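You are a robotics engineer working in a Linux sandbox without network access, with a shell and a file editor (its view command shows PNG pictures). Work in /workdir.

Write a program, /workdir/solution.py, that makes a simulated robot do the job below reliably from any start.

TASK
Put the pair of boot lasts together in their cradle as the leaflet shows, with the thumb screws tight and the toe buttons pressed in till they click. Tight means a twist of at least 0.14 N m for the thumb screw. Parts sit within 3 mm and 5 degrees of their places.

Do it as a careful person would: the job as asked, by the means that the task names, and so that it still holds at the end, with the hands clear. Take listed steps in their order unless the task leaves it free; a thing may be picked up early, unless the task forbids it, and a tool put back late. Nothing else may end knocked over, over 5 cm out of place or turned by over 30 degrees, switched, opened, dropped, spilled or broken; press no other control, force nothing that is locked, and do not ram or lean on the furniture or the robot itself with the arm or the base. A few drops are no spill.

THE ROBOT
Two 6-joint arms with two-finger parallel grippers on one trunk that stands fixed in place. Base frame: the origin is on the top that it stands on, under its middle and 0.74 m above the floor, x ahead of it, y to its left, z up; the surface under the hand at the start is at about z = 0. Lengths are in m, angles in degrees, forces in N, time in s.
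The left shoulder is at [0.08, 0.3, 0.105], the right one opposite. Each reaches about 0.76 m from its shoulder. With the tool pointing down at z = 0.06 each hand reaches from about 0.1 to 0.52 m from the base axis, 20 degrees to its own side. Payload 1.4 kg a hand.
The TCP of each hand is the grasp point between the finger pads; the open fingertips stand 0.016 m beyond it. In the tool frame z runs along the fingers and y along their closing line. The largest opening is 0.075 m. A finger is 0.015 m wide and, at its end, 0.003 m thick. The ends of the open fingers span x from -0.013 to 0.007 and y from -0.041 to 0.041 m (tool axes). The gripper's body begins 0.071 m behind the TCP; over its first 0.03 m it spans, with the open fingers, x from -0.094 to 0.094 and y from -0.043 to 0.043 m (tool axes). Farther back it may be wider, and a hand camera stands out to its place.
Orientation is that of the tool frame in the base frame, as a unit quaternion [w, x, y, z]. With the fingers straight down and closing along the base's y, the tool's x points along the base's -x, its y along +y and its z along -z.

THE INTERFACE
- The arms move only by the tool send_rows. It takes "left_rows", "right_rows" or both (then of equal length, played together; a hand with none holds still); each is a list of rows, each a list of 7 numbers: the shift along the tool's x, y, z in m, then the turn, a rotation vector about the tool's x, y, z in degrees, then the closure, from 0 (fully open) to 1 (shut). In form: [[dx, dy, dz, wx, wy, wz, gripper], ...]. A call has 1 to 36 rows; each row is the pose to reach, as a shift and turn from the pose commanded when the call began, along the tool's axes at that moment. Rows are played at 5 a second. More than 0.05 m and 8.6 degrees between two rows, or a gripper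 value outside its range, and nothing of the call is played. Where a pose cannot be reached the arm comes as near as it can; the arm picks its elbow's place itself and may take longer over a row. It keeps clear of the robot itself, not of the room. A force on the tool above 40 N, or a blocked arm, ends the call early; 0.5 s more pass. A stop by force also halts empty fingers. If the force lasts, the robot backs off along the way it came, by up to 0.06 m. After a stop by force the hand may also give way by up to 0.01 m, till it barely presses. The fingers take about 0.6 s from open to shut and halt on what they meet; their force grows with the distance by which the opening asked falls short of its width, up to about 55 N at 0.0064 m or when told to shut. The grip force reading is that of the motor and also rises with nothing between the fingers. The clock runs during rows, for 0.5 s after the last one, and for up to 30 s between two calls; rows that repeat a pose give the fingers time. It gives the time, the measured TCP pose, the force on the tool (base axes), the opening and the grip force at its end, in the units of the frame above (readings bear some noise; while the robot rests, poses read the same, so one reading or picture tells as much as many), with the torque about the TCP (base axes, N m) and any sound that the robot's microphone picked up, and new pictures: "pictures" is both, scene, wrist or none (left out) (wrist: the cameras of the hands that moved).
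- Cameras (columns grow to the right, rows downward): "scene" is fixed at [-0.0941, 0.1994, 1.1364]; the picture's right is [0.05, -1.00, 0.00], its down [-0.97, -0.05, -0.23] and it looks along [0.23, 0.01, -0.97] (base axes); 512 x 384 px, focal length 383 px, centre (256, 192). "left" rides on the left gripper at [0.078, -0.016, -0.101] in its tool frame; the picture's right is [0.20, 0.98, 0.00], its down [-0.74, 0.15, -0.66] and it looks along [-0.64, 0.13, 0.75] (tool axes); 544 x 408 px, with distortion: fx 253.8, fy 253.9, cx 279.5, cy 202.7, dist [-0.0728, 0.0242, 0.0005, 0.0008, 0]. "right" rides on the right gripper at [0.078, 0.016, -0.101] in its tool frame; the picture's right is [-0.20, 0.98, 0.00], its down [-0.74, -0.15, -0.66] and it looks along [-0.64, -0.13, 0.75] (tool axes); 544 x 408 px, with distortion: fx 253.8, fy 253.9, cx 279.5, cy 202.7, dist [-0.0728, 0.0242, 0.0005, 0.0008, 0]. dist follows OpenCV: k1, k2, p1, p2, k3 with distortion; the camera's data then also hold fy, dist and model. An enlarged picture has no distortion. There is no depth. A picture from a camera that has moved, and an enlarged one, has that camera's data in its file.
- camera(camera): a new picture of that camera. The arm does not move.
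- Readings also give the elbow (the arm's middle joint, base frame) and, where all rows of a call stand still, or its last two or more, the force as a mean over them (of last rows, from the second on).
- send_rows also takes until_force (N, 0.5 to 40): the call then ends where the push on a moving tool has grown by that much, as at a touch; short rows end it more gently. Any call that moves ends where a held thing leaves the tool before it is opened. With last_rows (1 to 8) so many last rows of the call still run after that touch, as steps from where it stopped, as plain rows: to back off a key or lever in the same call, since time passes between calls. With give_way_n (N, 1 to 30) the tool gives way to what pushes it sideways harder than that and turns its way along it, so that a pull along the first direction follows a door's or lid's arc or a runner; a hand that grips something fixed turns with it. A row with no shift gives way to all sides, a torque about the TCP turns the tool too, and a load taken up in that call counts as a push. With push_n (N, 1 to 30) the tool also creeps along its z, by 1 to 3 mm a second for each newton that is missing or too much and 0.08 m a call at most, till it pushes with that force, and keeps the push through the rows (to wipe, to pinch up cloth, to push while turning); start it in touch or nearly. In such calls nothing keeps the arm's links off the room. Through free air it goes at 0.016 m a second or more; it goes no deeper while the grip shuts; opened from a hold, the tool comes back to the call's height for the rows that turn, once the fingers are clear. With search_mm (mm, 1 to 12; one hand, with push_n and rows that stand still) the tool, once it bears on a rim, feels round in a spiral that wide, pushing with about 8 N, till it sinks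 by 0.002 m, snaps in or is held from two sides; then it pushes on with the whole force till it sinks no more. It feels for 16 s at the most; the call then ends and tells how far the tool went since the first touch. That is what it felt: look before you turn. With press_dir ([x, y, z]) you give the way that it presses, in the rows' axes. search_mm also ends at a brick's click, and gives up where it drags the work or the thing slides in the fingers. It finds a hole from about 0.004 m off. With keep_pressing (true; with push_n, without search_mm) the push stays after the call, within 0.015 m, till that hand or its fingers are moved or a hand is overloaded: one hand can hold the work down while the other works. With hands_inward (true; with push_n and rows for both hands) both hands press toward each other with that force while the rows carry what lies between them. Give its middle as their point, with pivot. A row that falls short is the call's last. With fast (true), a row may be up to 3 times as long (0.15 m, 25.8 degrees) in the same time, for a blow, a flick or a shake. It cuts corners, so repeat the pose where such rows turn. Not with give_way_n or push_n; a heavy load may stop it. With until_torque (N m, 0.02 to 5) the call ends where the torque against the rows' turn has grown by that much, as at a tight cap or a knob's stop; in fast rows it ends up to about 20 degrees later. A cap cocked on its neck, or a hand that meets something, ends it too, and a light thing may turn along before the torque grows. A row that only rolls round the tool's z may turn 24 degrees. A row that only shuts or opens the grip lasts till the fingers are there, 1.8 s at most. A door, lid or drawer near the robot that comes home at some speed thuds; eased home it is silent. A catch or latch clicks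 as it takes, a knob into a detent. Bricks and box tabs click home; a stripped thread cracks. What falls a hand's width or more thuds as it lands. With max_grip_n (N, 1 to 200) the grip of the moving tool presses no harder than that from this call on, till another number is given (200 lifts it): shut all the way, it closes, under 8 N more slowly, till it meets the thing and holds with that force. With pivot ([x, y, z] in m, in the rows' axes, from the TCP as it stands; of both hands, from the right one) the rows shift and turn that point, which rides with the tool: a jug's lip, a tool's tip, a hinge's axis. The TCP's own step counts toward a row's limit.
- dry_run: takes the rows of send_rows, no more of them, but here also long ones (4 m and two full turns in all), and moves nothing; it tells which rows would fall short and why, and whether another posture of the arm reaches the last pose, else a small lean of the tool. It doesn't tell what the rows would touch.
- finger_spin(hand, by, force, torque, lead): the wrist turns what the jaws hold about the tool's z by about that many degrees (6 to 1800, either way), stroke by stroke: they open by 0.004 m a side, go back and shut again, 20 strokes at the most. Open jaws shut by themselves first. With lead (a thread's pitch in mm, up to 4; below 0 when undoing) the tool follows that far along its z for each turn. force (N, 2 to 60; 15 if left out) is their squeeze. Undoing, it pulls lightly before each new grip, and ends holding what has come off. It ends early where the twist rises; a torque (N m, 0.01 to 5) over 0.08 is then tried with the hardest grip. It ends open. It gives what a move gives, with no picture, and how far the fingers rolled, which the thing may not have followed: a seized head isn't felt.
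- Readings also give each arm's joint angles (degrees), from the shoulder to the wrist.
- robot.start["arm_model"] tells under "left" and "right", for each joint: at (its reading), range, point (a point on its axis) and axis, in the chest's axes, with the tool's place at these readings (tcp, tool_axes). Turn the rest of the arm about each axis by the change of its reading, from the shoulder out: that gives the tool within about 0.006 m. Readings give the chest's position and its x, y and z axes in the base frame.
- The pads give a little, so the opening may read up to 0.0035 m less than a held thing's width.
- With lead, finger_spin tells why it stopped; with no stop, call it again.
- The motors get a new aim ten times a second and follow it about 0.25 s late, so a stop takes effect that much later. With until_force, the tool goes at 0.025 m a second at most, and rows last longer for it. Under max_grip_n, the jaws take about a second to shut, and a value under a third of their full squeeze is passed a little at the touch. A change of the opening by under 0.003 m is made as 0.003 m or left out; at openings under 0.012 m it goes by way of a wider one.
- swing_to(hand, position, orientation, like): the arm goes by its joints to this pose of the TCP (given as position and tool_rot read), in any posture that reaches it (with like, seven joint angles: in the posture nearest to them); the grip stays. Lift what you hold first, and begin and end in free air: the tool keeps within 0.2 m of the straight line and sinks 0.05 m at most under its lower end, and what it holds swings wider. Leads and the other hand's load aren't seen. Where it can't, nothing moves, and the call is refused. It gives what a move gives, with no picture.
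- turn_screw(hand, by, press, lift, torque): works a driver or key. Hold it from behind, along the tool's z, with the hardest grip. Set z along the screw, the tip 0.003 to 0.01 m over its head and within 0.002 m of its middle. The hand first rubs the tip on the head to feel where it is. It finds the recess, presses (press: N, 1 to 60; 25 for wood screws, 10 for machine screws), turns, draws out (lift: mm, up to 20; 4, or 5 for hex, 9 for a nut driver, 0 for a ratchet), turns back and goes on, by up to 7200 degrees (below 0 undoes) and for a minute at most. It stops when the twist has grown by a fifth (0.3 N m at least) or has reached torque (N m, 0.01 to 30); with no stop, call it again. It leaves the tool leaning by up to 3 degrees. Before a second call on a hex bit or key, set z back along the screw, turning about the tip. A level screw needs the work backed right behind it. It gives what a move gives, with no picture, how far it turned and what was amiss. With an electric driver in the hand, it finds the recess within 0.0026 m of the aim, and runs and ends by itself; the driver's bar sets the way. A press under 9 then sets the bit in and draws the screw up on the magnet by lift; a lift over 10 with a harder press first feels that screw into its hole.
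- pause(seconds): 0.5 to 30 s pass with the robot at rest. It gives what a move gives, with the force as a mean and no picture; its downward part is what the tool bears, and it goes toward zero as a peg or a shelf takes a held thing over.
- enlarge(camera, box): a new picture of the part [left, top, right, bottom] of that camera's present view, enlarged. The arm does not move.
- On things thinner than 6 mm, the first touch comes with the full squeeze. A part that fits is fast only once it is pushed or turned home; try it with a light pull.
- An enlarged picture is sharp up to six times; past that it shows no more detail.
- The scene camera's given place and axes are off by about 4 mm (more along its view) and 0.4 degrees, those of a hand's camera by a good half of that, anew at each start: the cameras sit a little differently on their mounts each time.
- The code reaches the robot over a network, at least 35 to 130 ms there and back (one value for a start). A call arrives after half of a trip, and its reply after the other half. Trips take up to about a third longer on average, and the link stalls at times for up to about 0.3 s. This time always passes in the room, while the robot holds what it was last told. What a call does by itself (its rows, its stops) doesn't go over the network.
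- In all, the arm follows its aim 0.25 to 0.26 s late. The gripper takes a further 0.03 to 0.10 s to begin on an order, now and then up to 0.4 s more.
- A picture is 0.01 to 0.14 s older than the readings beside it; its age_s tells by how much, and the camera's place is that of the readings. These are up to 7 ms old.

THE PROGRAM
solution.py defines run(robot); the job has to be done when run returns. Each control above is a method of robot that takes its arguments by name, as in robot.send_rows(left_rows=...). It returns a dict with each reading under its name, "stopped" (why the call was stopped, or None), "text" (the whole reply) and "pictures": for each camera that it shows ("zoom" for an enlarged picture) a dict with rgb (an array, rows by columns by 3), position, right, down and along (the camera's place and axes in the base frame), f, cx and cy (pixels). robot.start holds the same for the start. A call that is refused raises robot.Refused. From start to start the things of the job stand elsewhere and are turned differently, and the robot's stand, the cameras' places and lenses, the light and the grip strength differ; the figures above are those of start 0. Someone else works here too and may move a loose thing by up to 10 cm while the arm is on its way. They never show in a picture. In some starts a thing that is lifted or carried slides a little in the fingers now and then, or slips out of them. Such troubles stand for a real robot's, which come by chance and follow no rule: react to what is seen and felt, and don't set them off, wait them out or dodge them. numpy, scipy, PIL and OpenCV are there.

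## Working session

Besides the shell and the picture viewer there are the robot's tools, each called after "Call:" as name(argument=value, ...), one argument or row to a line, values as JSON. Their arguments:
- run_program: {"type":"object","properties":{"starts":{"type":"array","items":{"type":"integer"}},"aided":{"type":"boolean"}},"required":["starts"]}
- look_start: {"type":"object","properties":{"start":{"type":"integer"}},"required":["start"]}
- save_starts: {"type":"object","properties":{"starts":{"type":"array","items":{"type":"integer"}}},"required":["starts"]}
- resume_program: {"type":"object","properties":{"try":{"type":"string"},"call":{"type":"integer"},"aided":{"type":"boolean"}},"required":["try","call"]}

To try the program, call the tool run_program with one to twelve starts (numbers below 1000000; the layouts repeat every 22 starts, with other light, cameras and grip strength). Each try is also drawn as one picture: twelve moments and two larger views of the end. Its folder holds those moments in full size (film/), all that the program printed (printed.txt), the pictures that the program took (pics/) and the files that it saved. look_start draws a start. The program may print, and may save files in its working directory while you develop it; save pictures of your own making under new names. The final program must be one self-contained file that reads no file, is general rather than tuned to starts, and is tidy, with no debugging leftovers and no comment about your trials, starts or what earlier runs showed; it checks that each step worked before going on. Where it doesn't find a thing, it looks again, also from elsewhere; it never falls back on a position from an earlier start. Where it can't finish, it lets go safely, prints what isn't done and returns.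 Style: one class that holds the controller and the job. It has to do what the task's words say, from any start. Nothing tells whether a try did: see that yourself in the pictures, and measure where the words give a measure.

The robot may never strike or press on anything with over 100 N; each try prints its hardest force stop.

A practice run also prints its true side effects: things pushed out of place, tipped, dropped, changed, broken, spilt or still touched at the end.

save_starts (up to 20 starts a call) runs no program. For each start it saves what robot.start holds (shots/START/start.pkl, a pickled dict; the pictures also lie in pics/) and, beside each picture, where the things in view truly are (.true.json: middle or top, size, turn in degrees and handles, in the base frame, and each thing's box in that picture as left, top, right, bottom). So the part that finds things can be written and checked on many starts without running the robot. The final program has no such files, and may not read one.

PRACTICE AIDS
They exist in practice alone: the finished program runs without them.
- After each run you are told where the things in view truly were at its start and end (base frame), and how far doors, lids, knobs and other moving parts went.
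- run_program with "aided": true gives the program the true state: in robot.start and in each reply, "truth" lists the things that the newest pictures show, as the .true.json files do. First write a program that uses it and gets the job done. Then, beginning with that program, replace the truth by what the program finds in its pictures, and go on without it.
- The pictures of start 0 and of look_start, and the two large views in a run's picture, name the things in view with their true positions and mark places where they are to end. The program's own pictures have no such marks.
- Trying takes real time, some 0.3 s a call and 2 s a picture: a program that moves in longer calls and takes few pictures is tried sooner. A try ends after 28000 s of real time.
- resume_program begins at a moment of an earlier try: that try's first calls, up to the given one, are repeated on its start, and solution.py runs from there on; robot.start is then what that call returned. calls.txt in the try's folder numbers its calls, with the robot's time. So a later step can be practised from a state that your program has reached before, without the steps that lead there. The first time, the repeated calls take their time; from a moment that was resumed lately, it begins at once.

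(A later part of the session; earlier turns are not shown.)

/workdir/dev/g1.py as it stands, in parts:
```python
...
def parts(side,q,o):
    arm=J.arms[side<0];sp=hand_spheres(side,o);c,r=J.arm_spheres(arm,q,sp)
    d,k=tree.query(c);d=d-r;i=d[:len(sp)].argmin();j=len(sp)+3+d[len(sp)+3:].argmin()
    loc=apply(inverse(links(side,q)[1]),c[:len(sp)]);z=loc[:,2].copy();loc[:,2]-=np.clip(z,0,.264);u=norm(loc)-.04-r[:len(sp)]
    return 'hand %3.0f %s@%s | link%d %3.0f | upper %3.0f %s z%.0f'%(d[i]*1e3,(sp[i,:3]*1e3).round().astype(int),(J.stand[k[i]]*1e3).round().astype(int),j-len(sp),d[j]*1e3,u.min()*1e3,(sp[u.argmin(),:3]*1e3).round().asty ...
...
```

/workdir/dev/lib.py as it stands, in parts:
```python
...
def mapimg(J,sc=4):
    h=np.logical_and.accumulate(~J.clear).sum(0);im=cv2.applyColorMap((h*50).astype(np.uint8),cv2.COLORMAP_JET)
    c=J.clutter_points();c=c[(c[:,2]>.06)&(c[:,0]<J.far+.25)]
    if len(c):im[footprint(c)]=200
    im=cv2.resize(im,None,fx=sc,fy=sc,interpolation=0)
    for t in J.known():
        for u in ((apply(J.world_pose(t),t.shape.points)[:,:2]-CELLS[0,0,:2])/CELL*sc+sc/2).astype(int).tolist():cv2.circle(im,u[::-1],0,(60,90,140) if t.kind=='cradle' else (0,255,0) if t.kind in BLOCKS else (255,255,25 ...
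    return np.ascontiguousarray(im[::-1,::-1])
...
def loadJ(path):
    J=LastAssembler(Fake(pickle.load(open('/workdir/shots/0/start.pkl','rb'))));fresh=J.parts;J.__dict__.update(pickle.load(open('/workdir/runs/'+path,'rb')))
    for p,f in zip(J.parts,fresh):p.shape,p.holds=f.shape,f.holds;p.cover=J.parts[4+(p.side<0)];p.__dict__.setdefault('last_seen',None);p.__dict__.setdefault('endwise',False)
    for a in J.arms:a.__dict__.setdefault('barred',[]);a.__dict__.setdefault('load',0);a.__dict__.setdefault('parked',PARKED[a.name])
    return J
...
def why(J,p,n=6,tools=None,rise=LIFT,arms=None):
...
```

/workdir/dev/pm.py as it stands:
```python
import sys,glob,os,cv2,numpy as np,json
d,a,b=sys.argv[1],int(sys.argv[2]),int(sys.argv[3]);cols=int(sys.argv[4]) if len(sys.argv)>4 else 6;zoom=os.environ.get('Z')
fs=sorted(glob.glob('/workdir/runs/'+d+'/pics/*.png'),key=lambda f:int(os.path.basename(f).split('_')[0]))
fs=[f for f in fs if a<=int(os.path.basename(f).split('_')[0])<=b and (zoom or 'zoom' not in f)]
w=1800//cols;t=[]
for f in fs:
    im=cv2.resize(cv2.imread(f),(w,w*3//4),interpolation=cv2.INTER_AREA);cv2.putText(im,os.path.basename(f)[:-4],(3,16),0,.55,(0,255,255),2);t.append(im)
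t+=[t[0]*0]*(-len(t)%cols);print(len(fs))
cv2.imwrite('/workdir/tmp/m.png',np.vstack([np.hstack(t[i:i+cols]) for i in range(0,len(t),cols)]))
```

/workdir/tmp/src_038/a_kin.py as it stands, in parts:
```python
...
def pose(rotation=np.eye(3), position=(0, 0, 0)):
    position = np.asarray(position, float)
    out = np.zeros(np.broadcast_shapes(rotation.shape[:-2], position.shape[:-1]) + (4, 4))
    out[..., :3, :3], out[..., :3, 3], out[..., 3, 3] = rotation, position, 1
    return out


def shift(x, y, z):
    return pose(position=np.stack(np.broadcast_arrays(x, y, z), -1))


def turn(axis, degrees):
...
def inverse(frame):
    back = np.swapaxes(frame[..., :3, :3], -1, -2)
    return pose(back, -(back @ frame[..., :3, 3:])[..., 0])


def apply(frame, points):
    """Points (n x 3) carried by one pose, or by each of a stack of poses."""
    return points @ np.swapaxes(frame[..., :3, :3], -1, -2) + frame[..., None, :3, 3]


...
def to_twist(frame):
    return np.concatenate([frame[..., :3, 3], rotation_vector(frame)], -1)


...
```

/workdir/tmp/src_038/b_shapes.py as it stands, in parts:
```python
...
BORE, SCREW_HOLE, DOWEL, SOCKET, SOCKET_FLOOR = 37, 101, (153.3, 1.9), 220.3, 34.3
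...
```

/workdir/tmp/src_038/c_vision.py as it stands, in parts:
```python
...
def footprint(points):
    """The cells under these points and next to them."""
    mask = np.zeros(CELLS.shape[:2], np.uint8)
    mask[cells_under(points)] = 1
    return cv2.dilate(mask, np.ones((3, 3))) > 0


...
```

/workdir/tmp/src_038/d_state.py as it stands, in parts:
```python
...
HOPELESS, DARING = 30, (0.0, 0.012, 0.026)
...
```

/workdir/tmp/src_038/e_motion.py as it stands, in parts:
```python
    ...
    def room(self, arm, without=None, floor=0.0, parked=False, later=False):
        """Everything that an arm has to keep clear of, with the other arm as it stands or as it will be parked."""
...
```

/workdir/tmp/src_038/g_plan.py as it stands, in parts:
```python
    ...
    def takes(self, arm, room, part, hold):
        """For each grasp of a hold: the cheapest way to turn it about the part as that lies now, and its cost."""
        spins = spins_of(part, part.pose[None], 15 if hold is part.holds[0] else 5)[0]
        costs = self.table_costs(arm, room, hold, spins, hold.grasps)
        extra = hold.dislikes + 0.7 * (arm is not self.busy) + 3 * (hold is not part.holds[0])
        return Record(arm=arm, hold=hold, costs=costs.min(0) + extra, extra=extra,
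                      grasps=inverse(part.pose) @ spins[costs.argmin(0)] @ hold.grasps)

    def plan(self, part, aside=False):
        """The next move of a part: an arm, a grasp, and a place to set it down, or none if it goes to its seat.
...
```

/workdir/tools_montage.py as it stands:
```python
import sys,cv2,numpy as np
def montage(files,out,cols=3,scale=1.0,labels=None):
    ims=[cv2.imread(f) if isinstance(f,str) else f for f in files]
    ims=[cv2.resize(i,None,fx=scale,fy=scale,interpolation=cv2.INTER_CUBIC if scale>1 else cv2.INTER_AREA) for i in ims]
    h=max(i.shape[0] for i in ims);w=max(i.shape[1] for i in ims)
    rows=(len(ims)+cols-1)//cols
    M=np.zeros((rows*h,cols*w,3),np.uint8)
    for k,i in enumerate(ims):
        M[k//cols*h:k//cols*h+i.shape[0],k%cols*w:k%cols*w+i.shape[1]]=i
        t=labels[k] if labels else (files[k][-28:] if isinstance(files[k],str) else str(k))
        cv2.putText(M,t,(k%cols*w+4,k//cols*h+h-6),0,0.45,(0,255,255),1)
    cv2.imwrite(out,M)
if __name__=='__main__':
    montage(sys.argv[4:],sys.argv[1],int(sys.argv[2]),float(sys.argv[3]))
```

View /workdir/tmp/m.png

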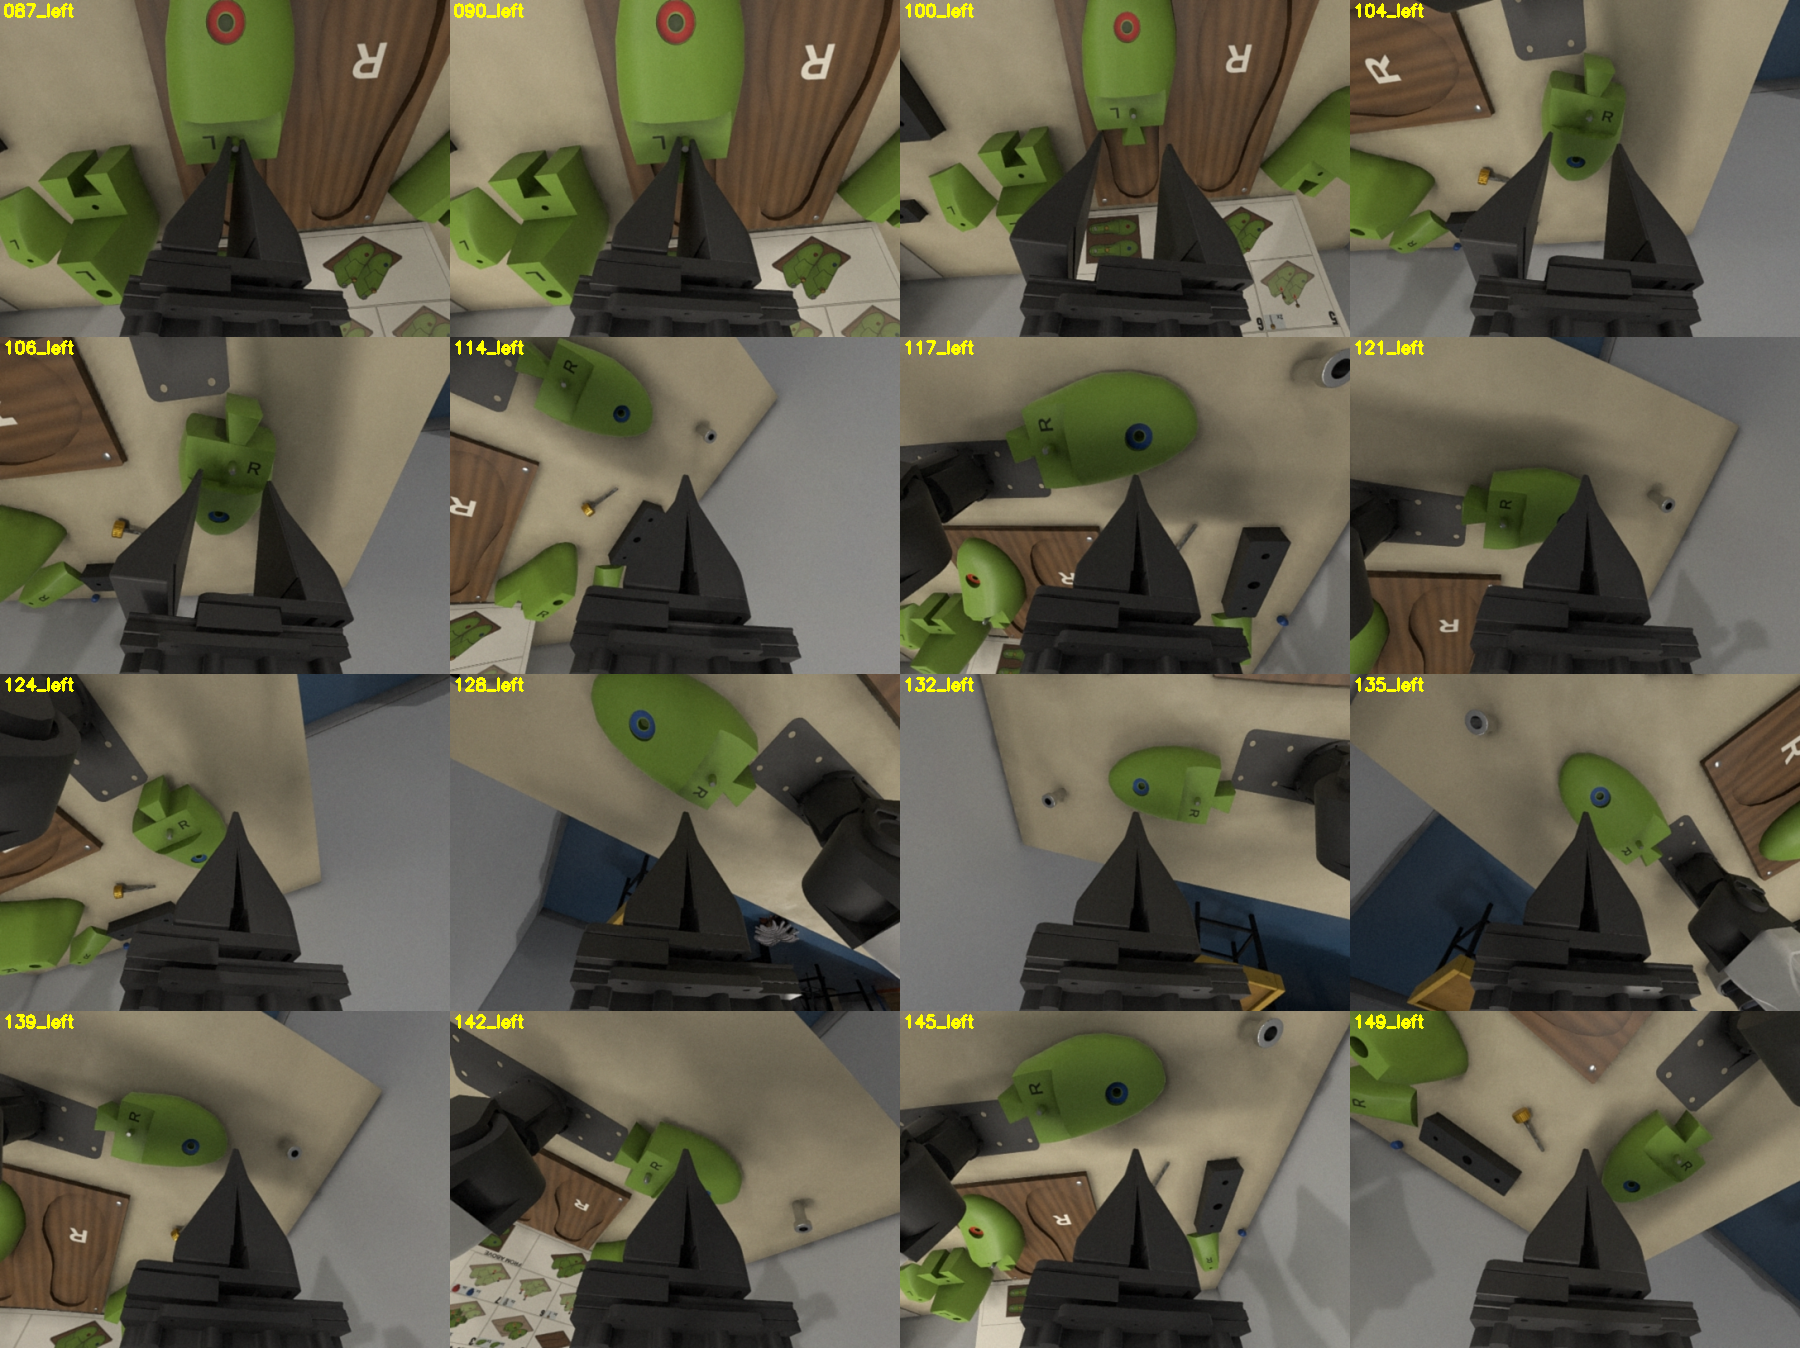

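```bash
cd /workdir/dev; for r in 031_start15 034_start37 036_start59; do echo == $r; grep -n "right fore\|barred\|touch\|snag" ../runs/$r/lines.txt | head -14 | cut -c1-170; done; ls ../runs/036_start59/*.pkl; sed -n '/^def loadJ/,/^def why/p' lib.py; sed -n '/^def replay/,/^def [a-z]*(/p' lib.py | head -30; cd ..; python3 dev/pm.py 040_start125 0 90 5
```

```text
== 031_start15
82:125 move right fore (left 9.9 0 42 0)
87:133 closed right fore 0.0059 [-0.0004 0.0003 -0.0009 -0.0014 0.0037 -0.0014]
95:144 move right fore (left 0.4 None 42 0)
99:151 closed right fore 0.0252 [0.0006 -0.0008 0.0004 -0.0087 -0.0042 0.0021]
103:156 aim right fore True 22.2 (cc rh lf rf)
107:160 aim right fore True 1.3 (cc rh lf rf)
111:164 aim right fore True 0.9 (cc rh lf rf)
119:171 seated? right fore [0.84 -0.74 0.04 0.04 0.04 -0.01]
120:171 snap right fore t 317
121:171 DONE right fore
505:722 touch (-0.6 -0.7 17)
543:791 barred right [84.0 38.2 81.6 7.7 121.2 22.6] 34 2 135 row 35: the arm would meet the robot's body; short by 0.004 m and 0.0 
614:894 review right fore [-0.67 0.74 0.35]
== 034_start37
95:150 move right fore (left 10.2 0 42 0)
100:158 closed right fore 0.006 [-0.0004 -0.0004 -0.0007 -0.0017 0.0026 0.0004]
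108:169 move right fore (left 0.5 None 42 0)
112:176 closed right fore 0.0252 [0.0011 -0.0001 0.0001 -0.0071 -0.0031 -0.0005]
116:181 aim right fore True 21.7 (cc rh lf rf)
120:185 aim right fore True 2.7 (cc rh lf rf)
123:188 aim right fore True 0.9 (cc rh lf rf)
131:195 seated? right fore [0.25 -0.18 0.21 0.18 0.07 -0.03]
132:195 snap right fore t 370
133:195 DONE right fore
321:419 touch (-7 2.4 12.7)
322:420 snagged 14.7 [254.9 -6.7 27.5] [8.8 37.2]
466:630 touch (-0.6 -1.3 16.7)
467:631 snagged 16.8 [171.0 -4.8 25.5] [25.3 13.0]
== 036_start59
70:101 move right fore (left 9.8 0 42 0)
74:108 closed right fore 0.0062 [0.0011 0.0005 -0.0007 0.0032 -0.0046 0.0015]
82:119 move right fore (left 0.4 None 42 0)
87:127 closed right fore 0.0254 [-0.0013 -0.0009 -0.0000 -0.0011 0.0029 -0.0048]
92:132 aim right fore 21.2 (cc rh lf rf)
95:135 aim right fore 0.9 (cc rh lf rf)
99:139 aim right fore 0.9 (cc rh lf rf)
109:148 seated? right fore [0.64 -0.06 0.00 -0.05 -0.01 -0.05]
110:148 snap right fore t 261
111:148 DONE right fore
486:613 touch (-1.4 -2 14.5)
487:614 snagged 14.7 [167.9 -4.9 26.2] [25.4 14.9]
497:637 touch (1 -2.1 14.3)
498:638 snagged 14.5 [183.1 -6.7 26.2] [12.3 22.2]
../runs/036_start59/J_101.pkl
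../runs/036_start59/J_148.pkl
../runs/036_start59/J_179.pkl
../runs/036_start59/J_209.pkl
../runs/036_start59/J_240.pkl
../runs/036_start59/J_268.pkl
../runs/036_start59/J_372.pkl
../runs/036_start59/J_516.pkl
../runs/036_start59/J_559.pkl
../runs/036_start59/J_604.pkl
../runs/036_start59/J_740.pkl
../runs/036_start59/J_833.pkl
../runs/036_start59/log.pkl
def loadJ(path):
    J=LastAssembler(Fake(pickle.load(open('/workdir/shots/0/start.pkl','rb'))));fresh=J.parts;J.__dict__.update(pickle.load(open('/workdir/runs/'+path,'rb')))
    for p,f in zip(J.parts,fresh):p.shape,p.holds=f.shape,f.holds;p.cover=J.parts[4+(p.side<0)];p.__dict__.setdefault('last_seen',None);p.__dict__.setdefault('endwise',False)
    for a in J.arms:a.__dict__.setdefault('barred',[]);a.__dict__.setdefault('load',0);a.__dict__.setdefault('parked',PARKED[a.name])
    return J
def angs(T):return 'tilt %d roll %d'%(np.degrees(np.arctan2(T[2,0],-T[2,2])),np.degrees(np.arcsin(T[2,1])))
def why(J,p,n=6,tools=None,rise=LIFT,arms=None):
def replay(L,hook=None,log=None,end=None,prep=None):
    R=Replay(L);J=LastAssembler(R)
    if log:J.log=log
    if prep:prep(J)
    for i,e in enumerate(L[1:end],1):
        R.i=i
        if 'left_opening' in e:J.note(e)
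        elif e['call']=='camera':
            v=J.observe({'scene':J.scene,'left':J.arms[0],'right':J.arms[1]}[e['kw']['camera']]);v.i=i
            if hook:hook(J,v,e)
    return J
def loadJ(path):
    J=LastAssembler(Fake(pickle.load(open('/workdir/shots/0/start.pkl','rb'))));fresh=J.parts;J.__dict__.update(pickle.load(open('/workdir/runs/'+path,'rb')))
    for p,f in zip(J.parts,fresh):p.shape,p.holds=f.shape,f.holds;p.cover=J.parts[4+(p.side<0)];p.__dict__.setdefault('last_seen',None);p.__dict__.setdefault('endwise',False)
    for a in J.arms:a.__dict__.setdefault('barred',[]);a.__dict__.setdefault('load',0);a.__dict__.setdefault('parked',PARKED[a.name])
    return J
def angs(T):return 'tilt %d roll %d'%(np.degrees(np.arctan2(T[2,0],-T[2,2])),np.degrees(np.arcsin(T[2,1])))
21
```

View /workdir/tmp/m.png

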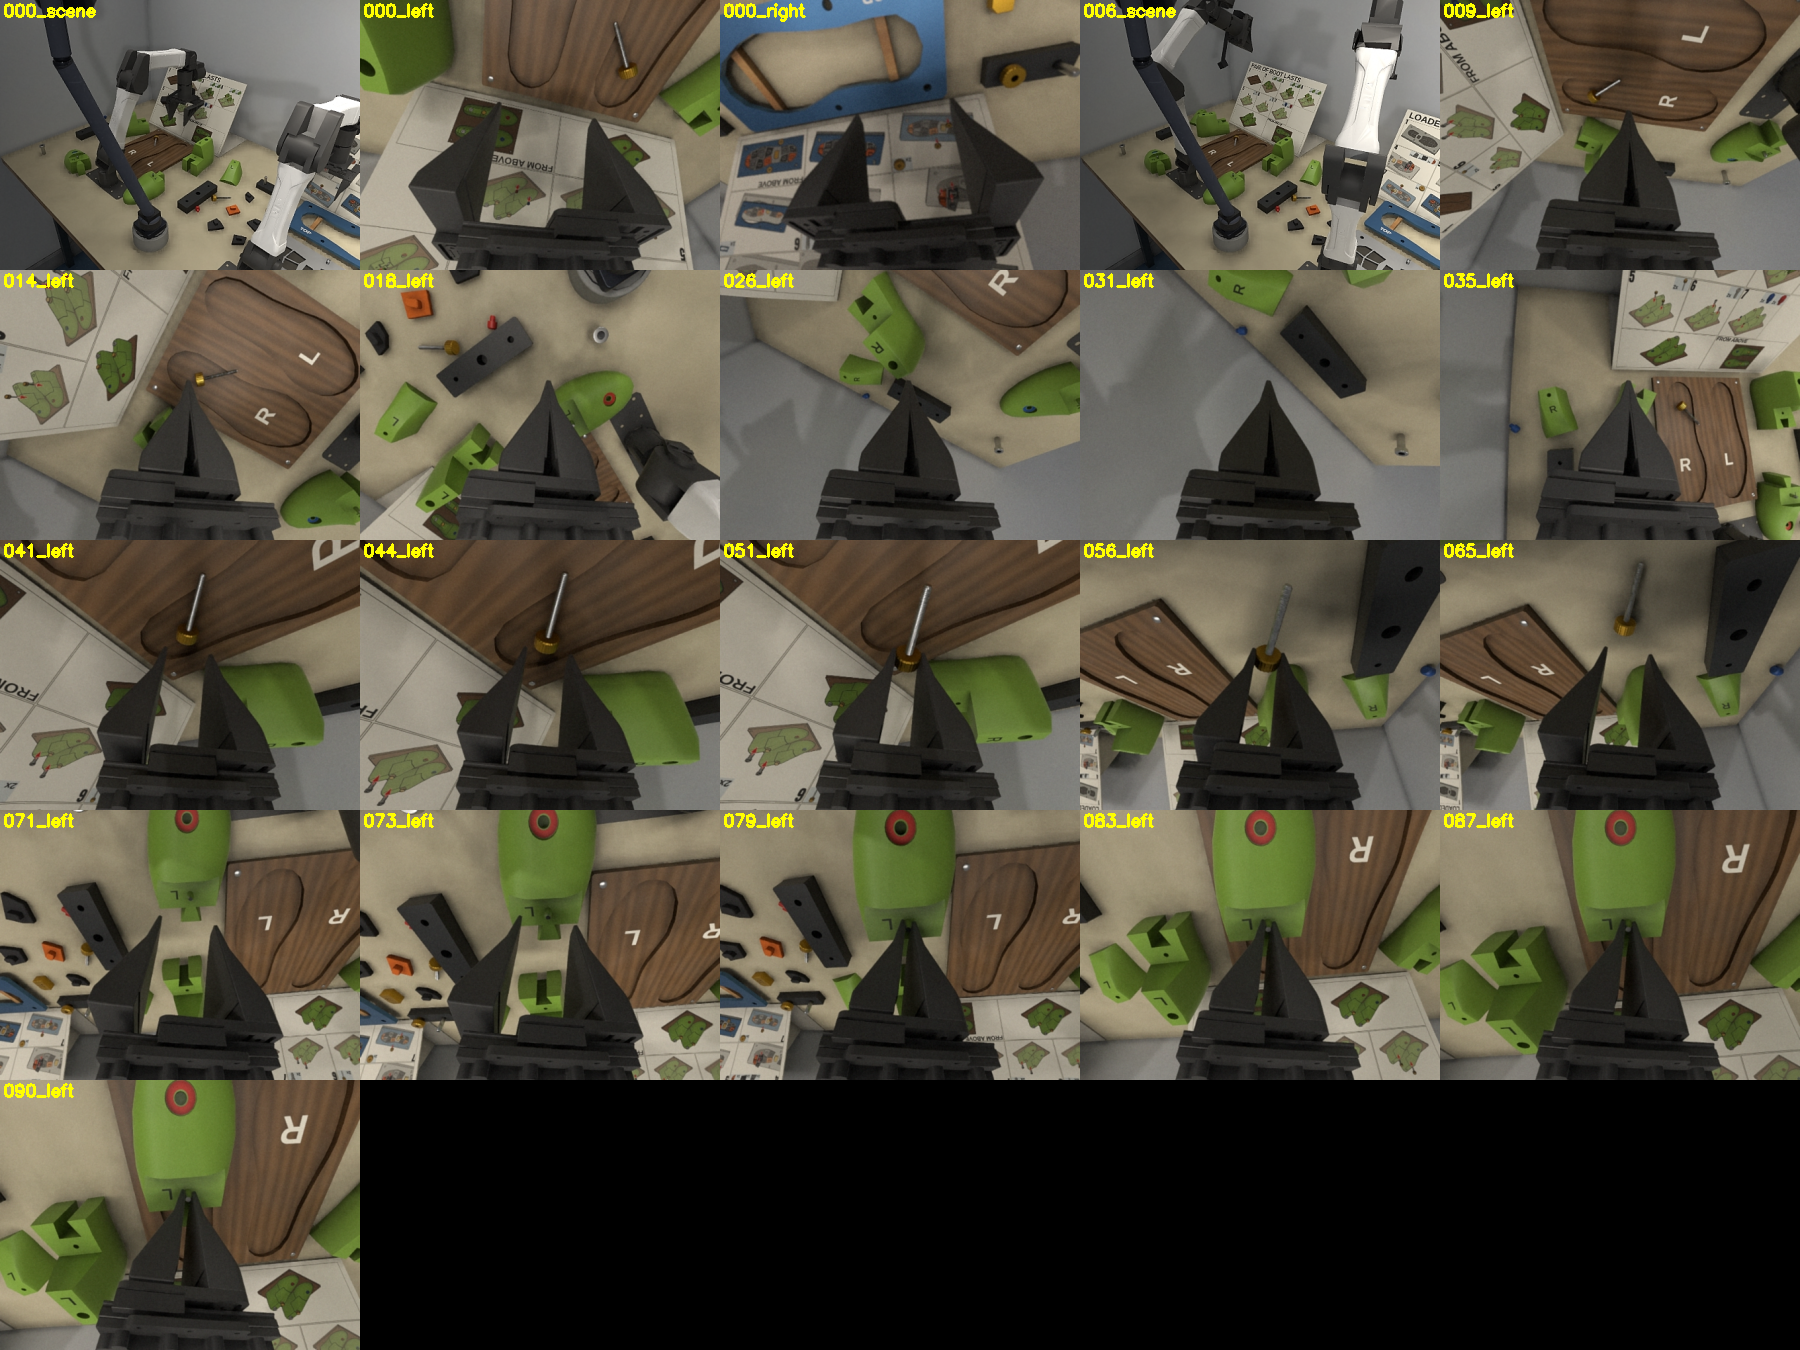

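```bash
cd /workdir/dev; export OMP_NUM_THREADS=1 OPENBLAS_NUM_THREADS=1; cat > t44.py <<'EOF'
from lib import *
J=loadJ('036_start59/J_101.pkl');p=J.parts[1]
print(p.pose[:3,3],DOWEL)
P=p.shape.points;c=(P.min(0)+P.max(0))/2
old=shift(.04,.477,.031)@turn(Z,72)@shift(*-c);new=shift(.022,.478,.031)@turn(Z,91)@shift(*-c)
print(to_twist(inverse(old)@p.pose))
p.pose=p.pose@inverse(old)@new
J.clear|=footprint(apply(p.pose,P))
for J.daring in DARING:
    J.clutter=None;t=time.time();m=J.plan(p,False);print(J.daring,m and (m.arm.name,m.cost,m.hold.opening,m.leaving is not None),time.time()-t)
    for h in p.holds:
        o=J.takes(J.arms[0],J.room(J.arms[0],without=p,parked=True),p,h);print('  ',h.opening,np.isfinite(o.costs).sum(),o.costs.min())
J.daring=0;J.clutter=None
why(J,p,12,arms=J.arms[:1])
cv2.imwrite('../tmp/m.png',mapimg(J))
EOF
python3 t44.py 2>&1 | cut -c1-220; sed -n '/^def guard_gap/,/^# ---/p' ../src/b_shapes.py
```

```text
[ 0.043  0.48  -0.   ] (153.3, 1.9)
[ 0.005 -0.002 -0.     0.     0.    -0.011]
0.0 None 0.34337830543518066
   42 0 inf
   35 0 inf
   42 0 inf
0.012 None 0.28002023696899414
   42 0 inf
   35 0 inf
   42 0 inf
0.026 None 0.280611515045166
   42 0 inf
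   35 0 inf
   42 0 inf
l tilt 0 roll 0 [-102.  -18.  132.   66.   91.  -11.] spare [23. 10. 13.] slack -7.7 way 0 [  85.  -16. -108.   21.] at [ 44. 359. 175.] vs [ 54. 328. 133.]
l tilt -29 roll 0 [-127.  -63.  154.   63.   73.  -33.] spare [ 1. -5.  1.] slack -29.2 way 0 [  40.   -8. -115.   14.] at [ 34. 310. 121.] vs [ 40. 307. 114.]
l tilt -22 roll 0 [-118.  -54.  152.   61.   81.  -26.] spare [7. 2. 7.] slack -32.9 way 0 [  85.  -16. -108.   21.] at [ 42. 284. 109.] vs [ 42. 282. 110.]
l tilt -37 roll 0 [-143.  -70.  160.   65.   61.  -47.] spare [-3. -6. -3.] slack -33.0 way 0 [  40.   -8. -115.   14.] at [ 34. 300.  92.] vs [ 40. 293.  84.]
l tilt -37 roll 0 [-143.  -69.  156.   67.   62.  -47.] spare [-3. -7. -4.] slack -33.6 way 0 [  40.   -8. -115.   14.] at [ 34. 300. 107.] vs [ 32. 306. 108.]
l tilt -37 roll 0 [-143.  -69.  158.   66.   62.  -47.] spare [-3. -6. -4.] slack -34.5 way 0 [  40.   -8. -115.   14.] at [ 34. 300. 100.] vs [ 32. 294. 108.]
l tilt 22 roll 0 [170. -60. 161.  82.  68.  79.] spare [-6. -6. -6.] slack -52.4 way 2 [-74.  25. -86.  22.] at [ 53. 299. 121.] vs [ 52. 292. 118.]
l tilt 29 roll 0 [147. -50. 162.  84.  64.  54.] spare [-4. -4. -6.] slack -57.6 way 1 [-12.  25. -86.  22.] at [ 58. 308. 139.] vs [ 52. 308. 143.]
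l tilt 22 roll 0 [170. -60. 159.  83.  68.  79.] spare [-6. -8. -6.] slack -57.7 way 0 [-74.  25. -86.  22.] at [ 51. 302.  93.] vs [ 52. 308.  88.]
l tilt 22 roll 0 [170. -60. 163.  80.  68.  79.] spare [-6. -5. -5.] slack -59.3 way 2 [-74.  25. -86.  22.] at [ 54. 293.  94.] vs [ 52. 292.  88.]
l tilt 44 roll 0 [127. -18. 168.  68.  64.  27.] spare [2. 9. 5.] slack -59.7 way 1 link9 at [ 17. 168. 106.] vs [ 64. 226.  54.]
l tilt 29 roll 0 [148. -50. 164.  82.  64.  54.] spare [-4. -1. -5.] slack -60.3 way 1 link9 at [ 24. 186. 143.] vs [ 48. 264. 117.]
def guard_gap(q):
    """Roughly how far either hand may still go toward its shoulder, its foot, the post or its upper arm."""
    frames = links(1, q)
    centres = apply(frames[-1], GUARDED[:, :3])
    distances = [segment_distance(centres, (0.06, 0.3, 0), (0.06, 0.3, 0.103)) - 0.05,
                 norm((np.abs(centres - [0.059, 0.3, 0]) - [0.024, 0.096, 0.046]).clip(0)),
                 segment_distance(centres, (0.013, 0, 0), (-0.177, 0, 0.7)) - 0.013,
                 segment_distance(centres, (0, 0, 0), (0, 0, 0.047)) - 0.035,
                 segment_distance(apply(inverse(frames[1]), centres), (0, 0, 0), (0, 0, 0.264)) - 0.028]
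    return (np.min(distances, 0) - GUARDED[:, 3]).min(-1)
```

```bash
cd /workdir; awk '$1>830{c=$4; gsub("send_rows","s",c); gsub("dry_run","d",c); gsub("camera","C",c); gsub("enlarge","z",c); gsub("swing_to","W",c); if (NR%10==0) printf " |%s:%ds| ", $1,$2; printf "%s", c}' runs/040_start127/calls.txt; echo; ls runs/040_start127/pics/*.png | xargs -n1 basename | sort -n | tail -130 | tr '\n' ' ' | sed 's/.png//g; s/_left/L/g; s/_right/R/g; s/_zoom/z/g'
```

```text
CdsCdsCds |840:1350s| CdsCdsCdsC |850:1362s| dsCdssdsCd |860:1377s| sCdsCdsCds |870:1417s| CdsCdsCdsC |880:1431s| dsCdsCdsCd |890:1454s| sCdsdsCdsC |900:1468s| dsCdsCdsCd |910:1481s| sCdsCdsCds |920:1495s| CdsCdsCdsC |930:1509s| dsdsCdsCss |940:1582s| sdsCdsCdsC |950:1595s| dsCdsCdsCd |960:1614s| sCdsCdsCds |970:1630s| CdsCdsCsss |980:1664s| dsCdsCdsCd |990:1683s| sCdsCdsCds |1000:1697s| CdsCdsCdsC |1010:1714s| dsCdsCdsss |1020:1755s| WsWdsCdsCd |1030:1773s| sCdsCdsCds |1040:1783s| CdsCdsCdsC |1050:1805s| dsCdsCdsCd |1060:1828s| ssdsdsCdsC |1070:1875s| dsCdsCdsCd |1080:1896s| sCdsCdsCds |1090:1910s| CdsCdsCdsC |1100:1937s| dsCdsCdsCd |1110:1951s| s
755z 761R 762z 765R 766z 772R 773z 776R 777z 779R 780z 786R 787z 791R 792z 796R 797z 801R 802z 809R 810z 814R 815z 817R 818z 829R 830z 836L 837z 841L 842z 855R 856z 858R 859z 865R 866z 869R 870z 876R 877R 881R 884R 887R 890R 893R 896R 899R 902R 906R 909R 912R 915R 921L 924L 927L 930L 933L 936L 940L 943L 946L 949L 952L 955L 960R 963R 966R 969R 972R 975R 978R 981R 984R 987R 991R 994R 999L 1002L 1009R 1012R 1015R 1018R 1021R 1024R 1027R 1030R 1033R 1036R 1039R 1042R 1049R 1052R 1055R 1058R 1061R 1064R 1067R 1070R 1073R 1076R 1079R 1082R 1093R 1096R 1099R 1102R 1105R 1108R 1111R 1114R 1117R 1120R 1123R 1126R 1135R 1138R 1141R 1144R 1147R 1150R 1153R 1156R 1159R 1162R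 1165R 1168R 1171R 1174R 1177R 
```

```bash
cd /workdir; awk '$1>700&&$1<=850{c=$4; gsub("send_rows","s",c); gsub("dry_run","d",c); gsub("camera","C",c); gsub("enlarge","z",c); gsub("swing_to","W",c); if (NR%10==0) printf " |%s:%ds| ", $1,$2; printf "%s", c}' runs/040_start127/calls.txt; echo; python3 dev/pm.py 040_start127 809 896 4
```

```text
sssCzdsCz |710:1047s| sssssCzdsC |720:1065s| zsCzsssssC |730:1075s| zdsCzsssCz |740:1089s| sssCzsssss |750:1100s| sCzsdsCzsC |760:1110s| zssssWsdss |770:1153s| CzdssdsCzd |780:1189s| ssCzssdsdd |790:1284s| sdsCzsCzss |800:1295s| sssCzdsCzs |810:1307s| ssssCCsdsC |820:1319s| dsCdsCdsCd |830:1336s| sCdsCdsCds |840:1350s| CdsCdsCdsC |850:1362s| d
18
```

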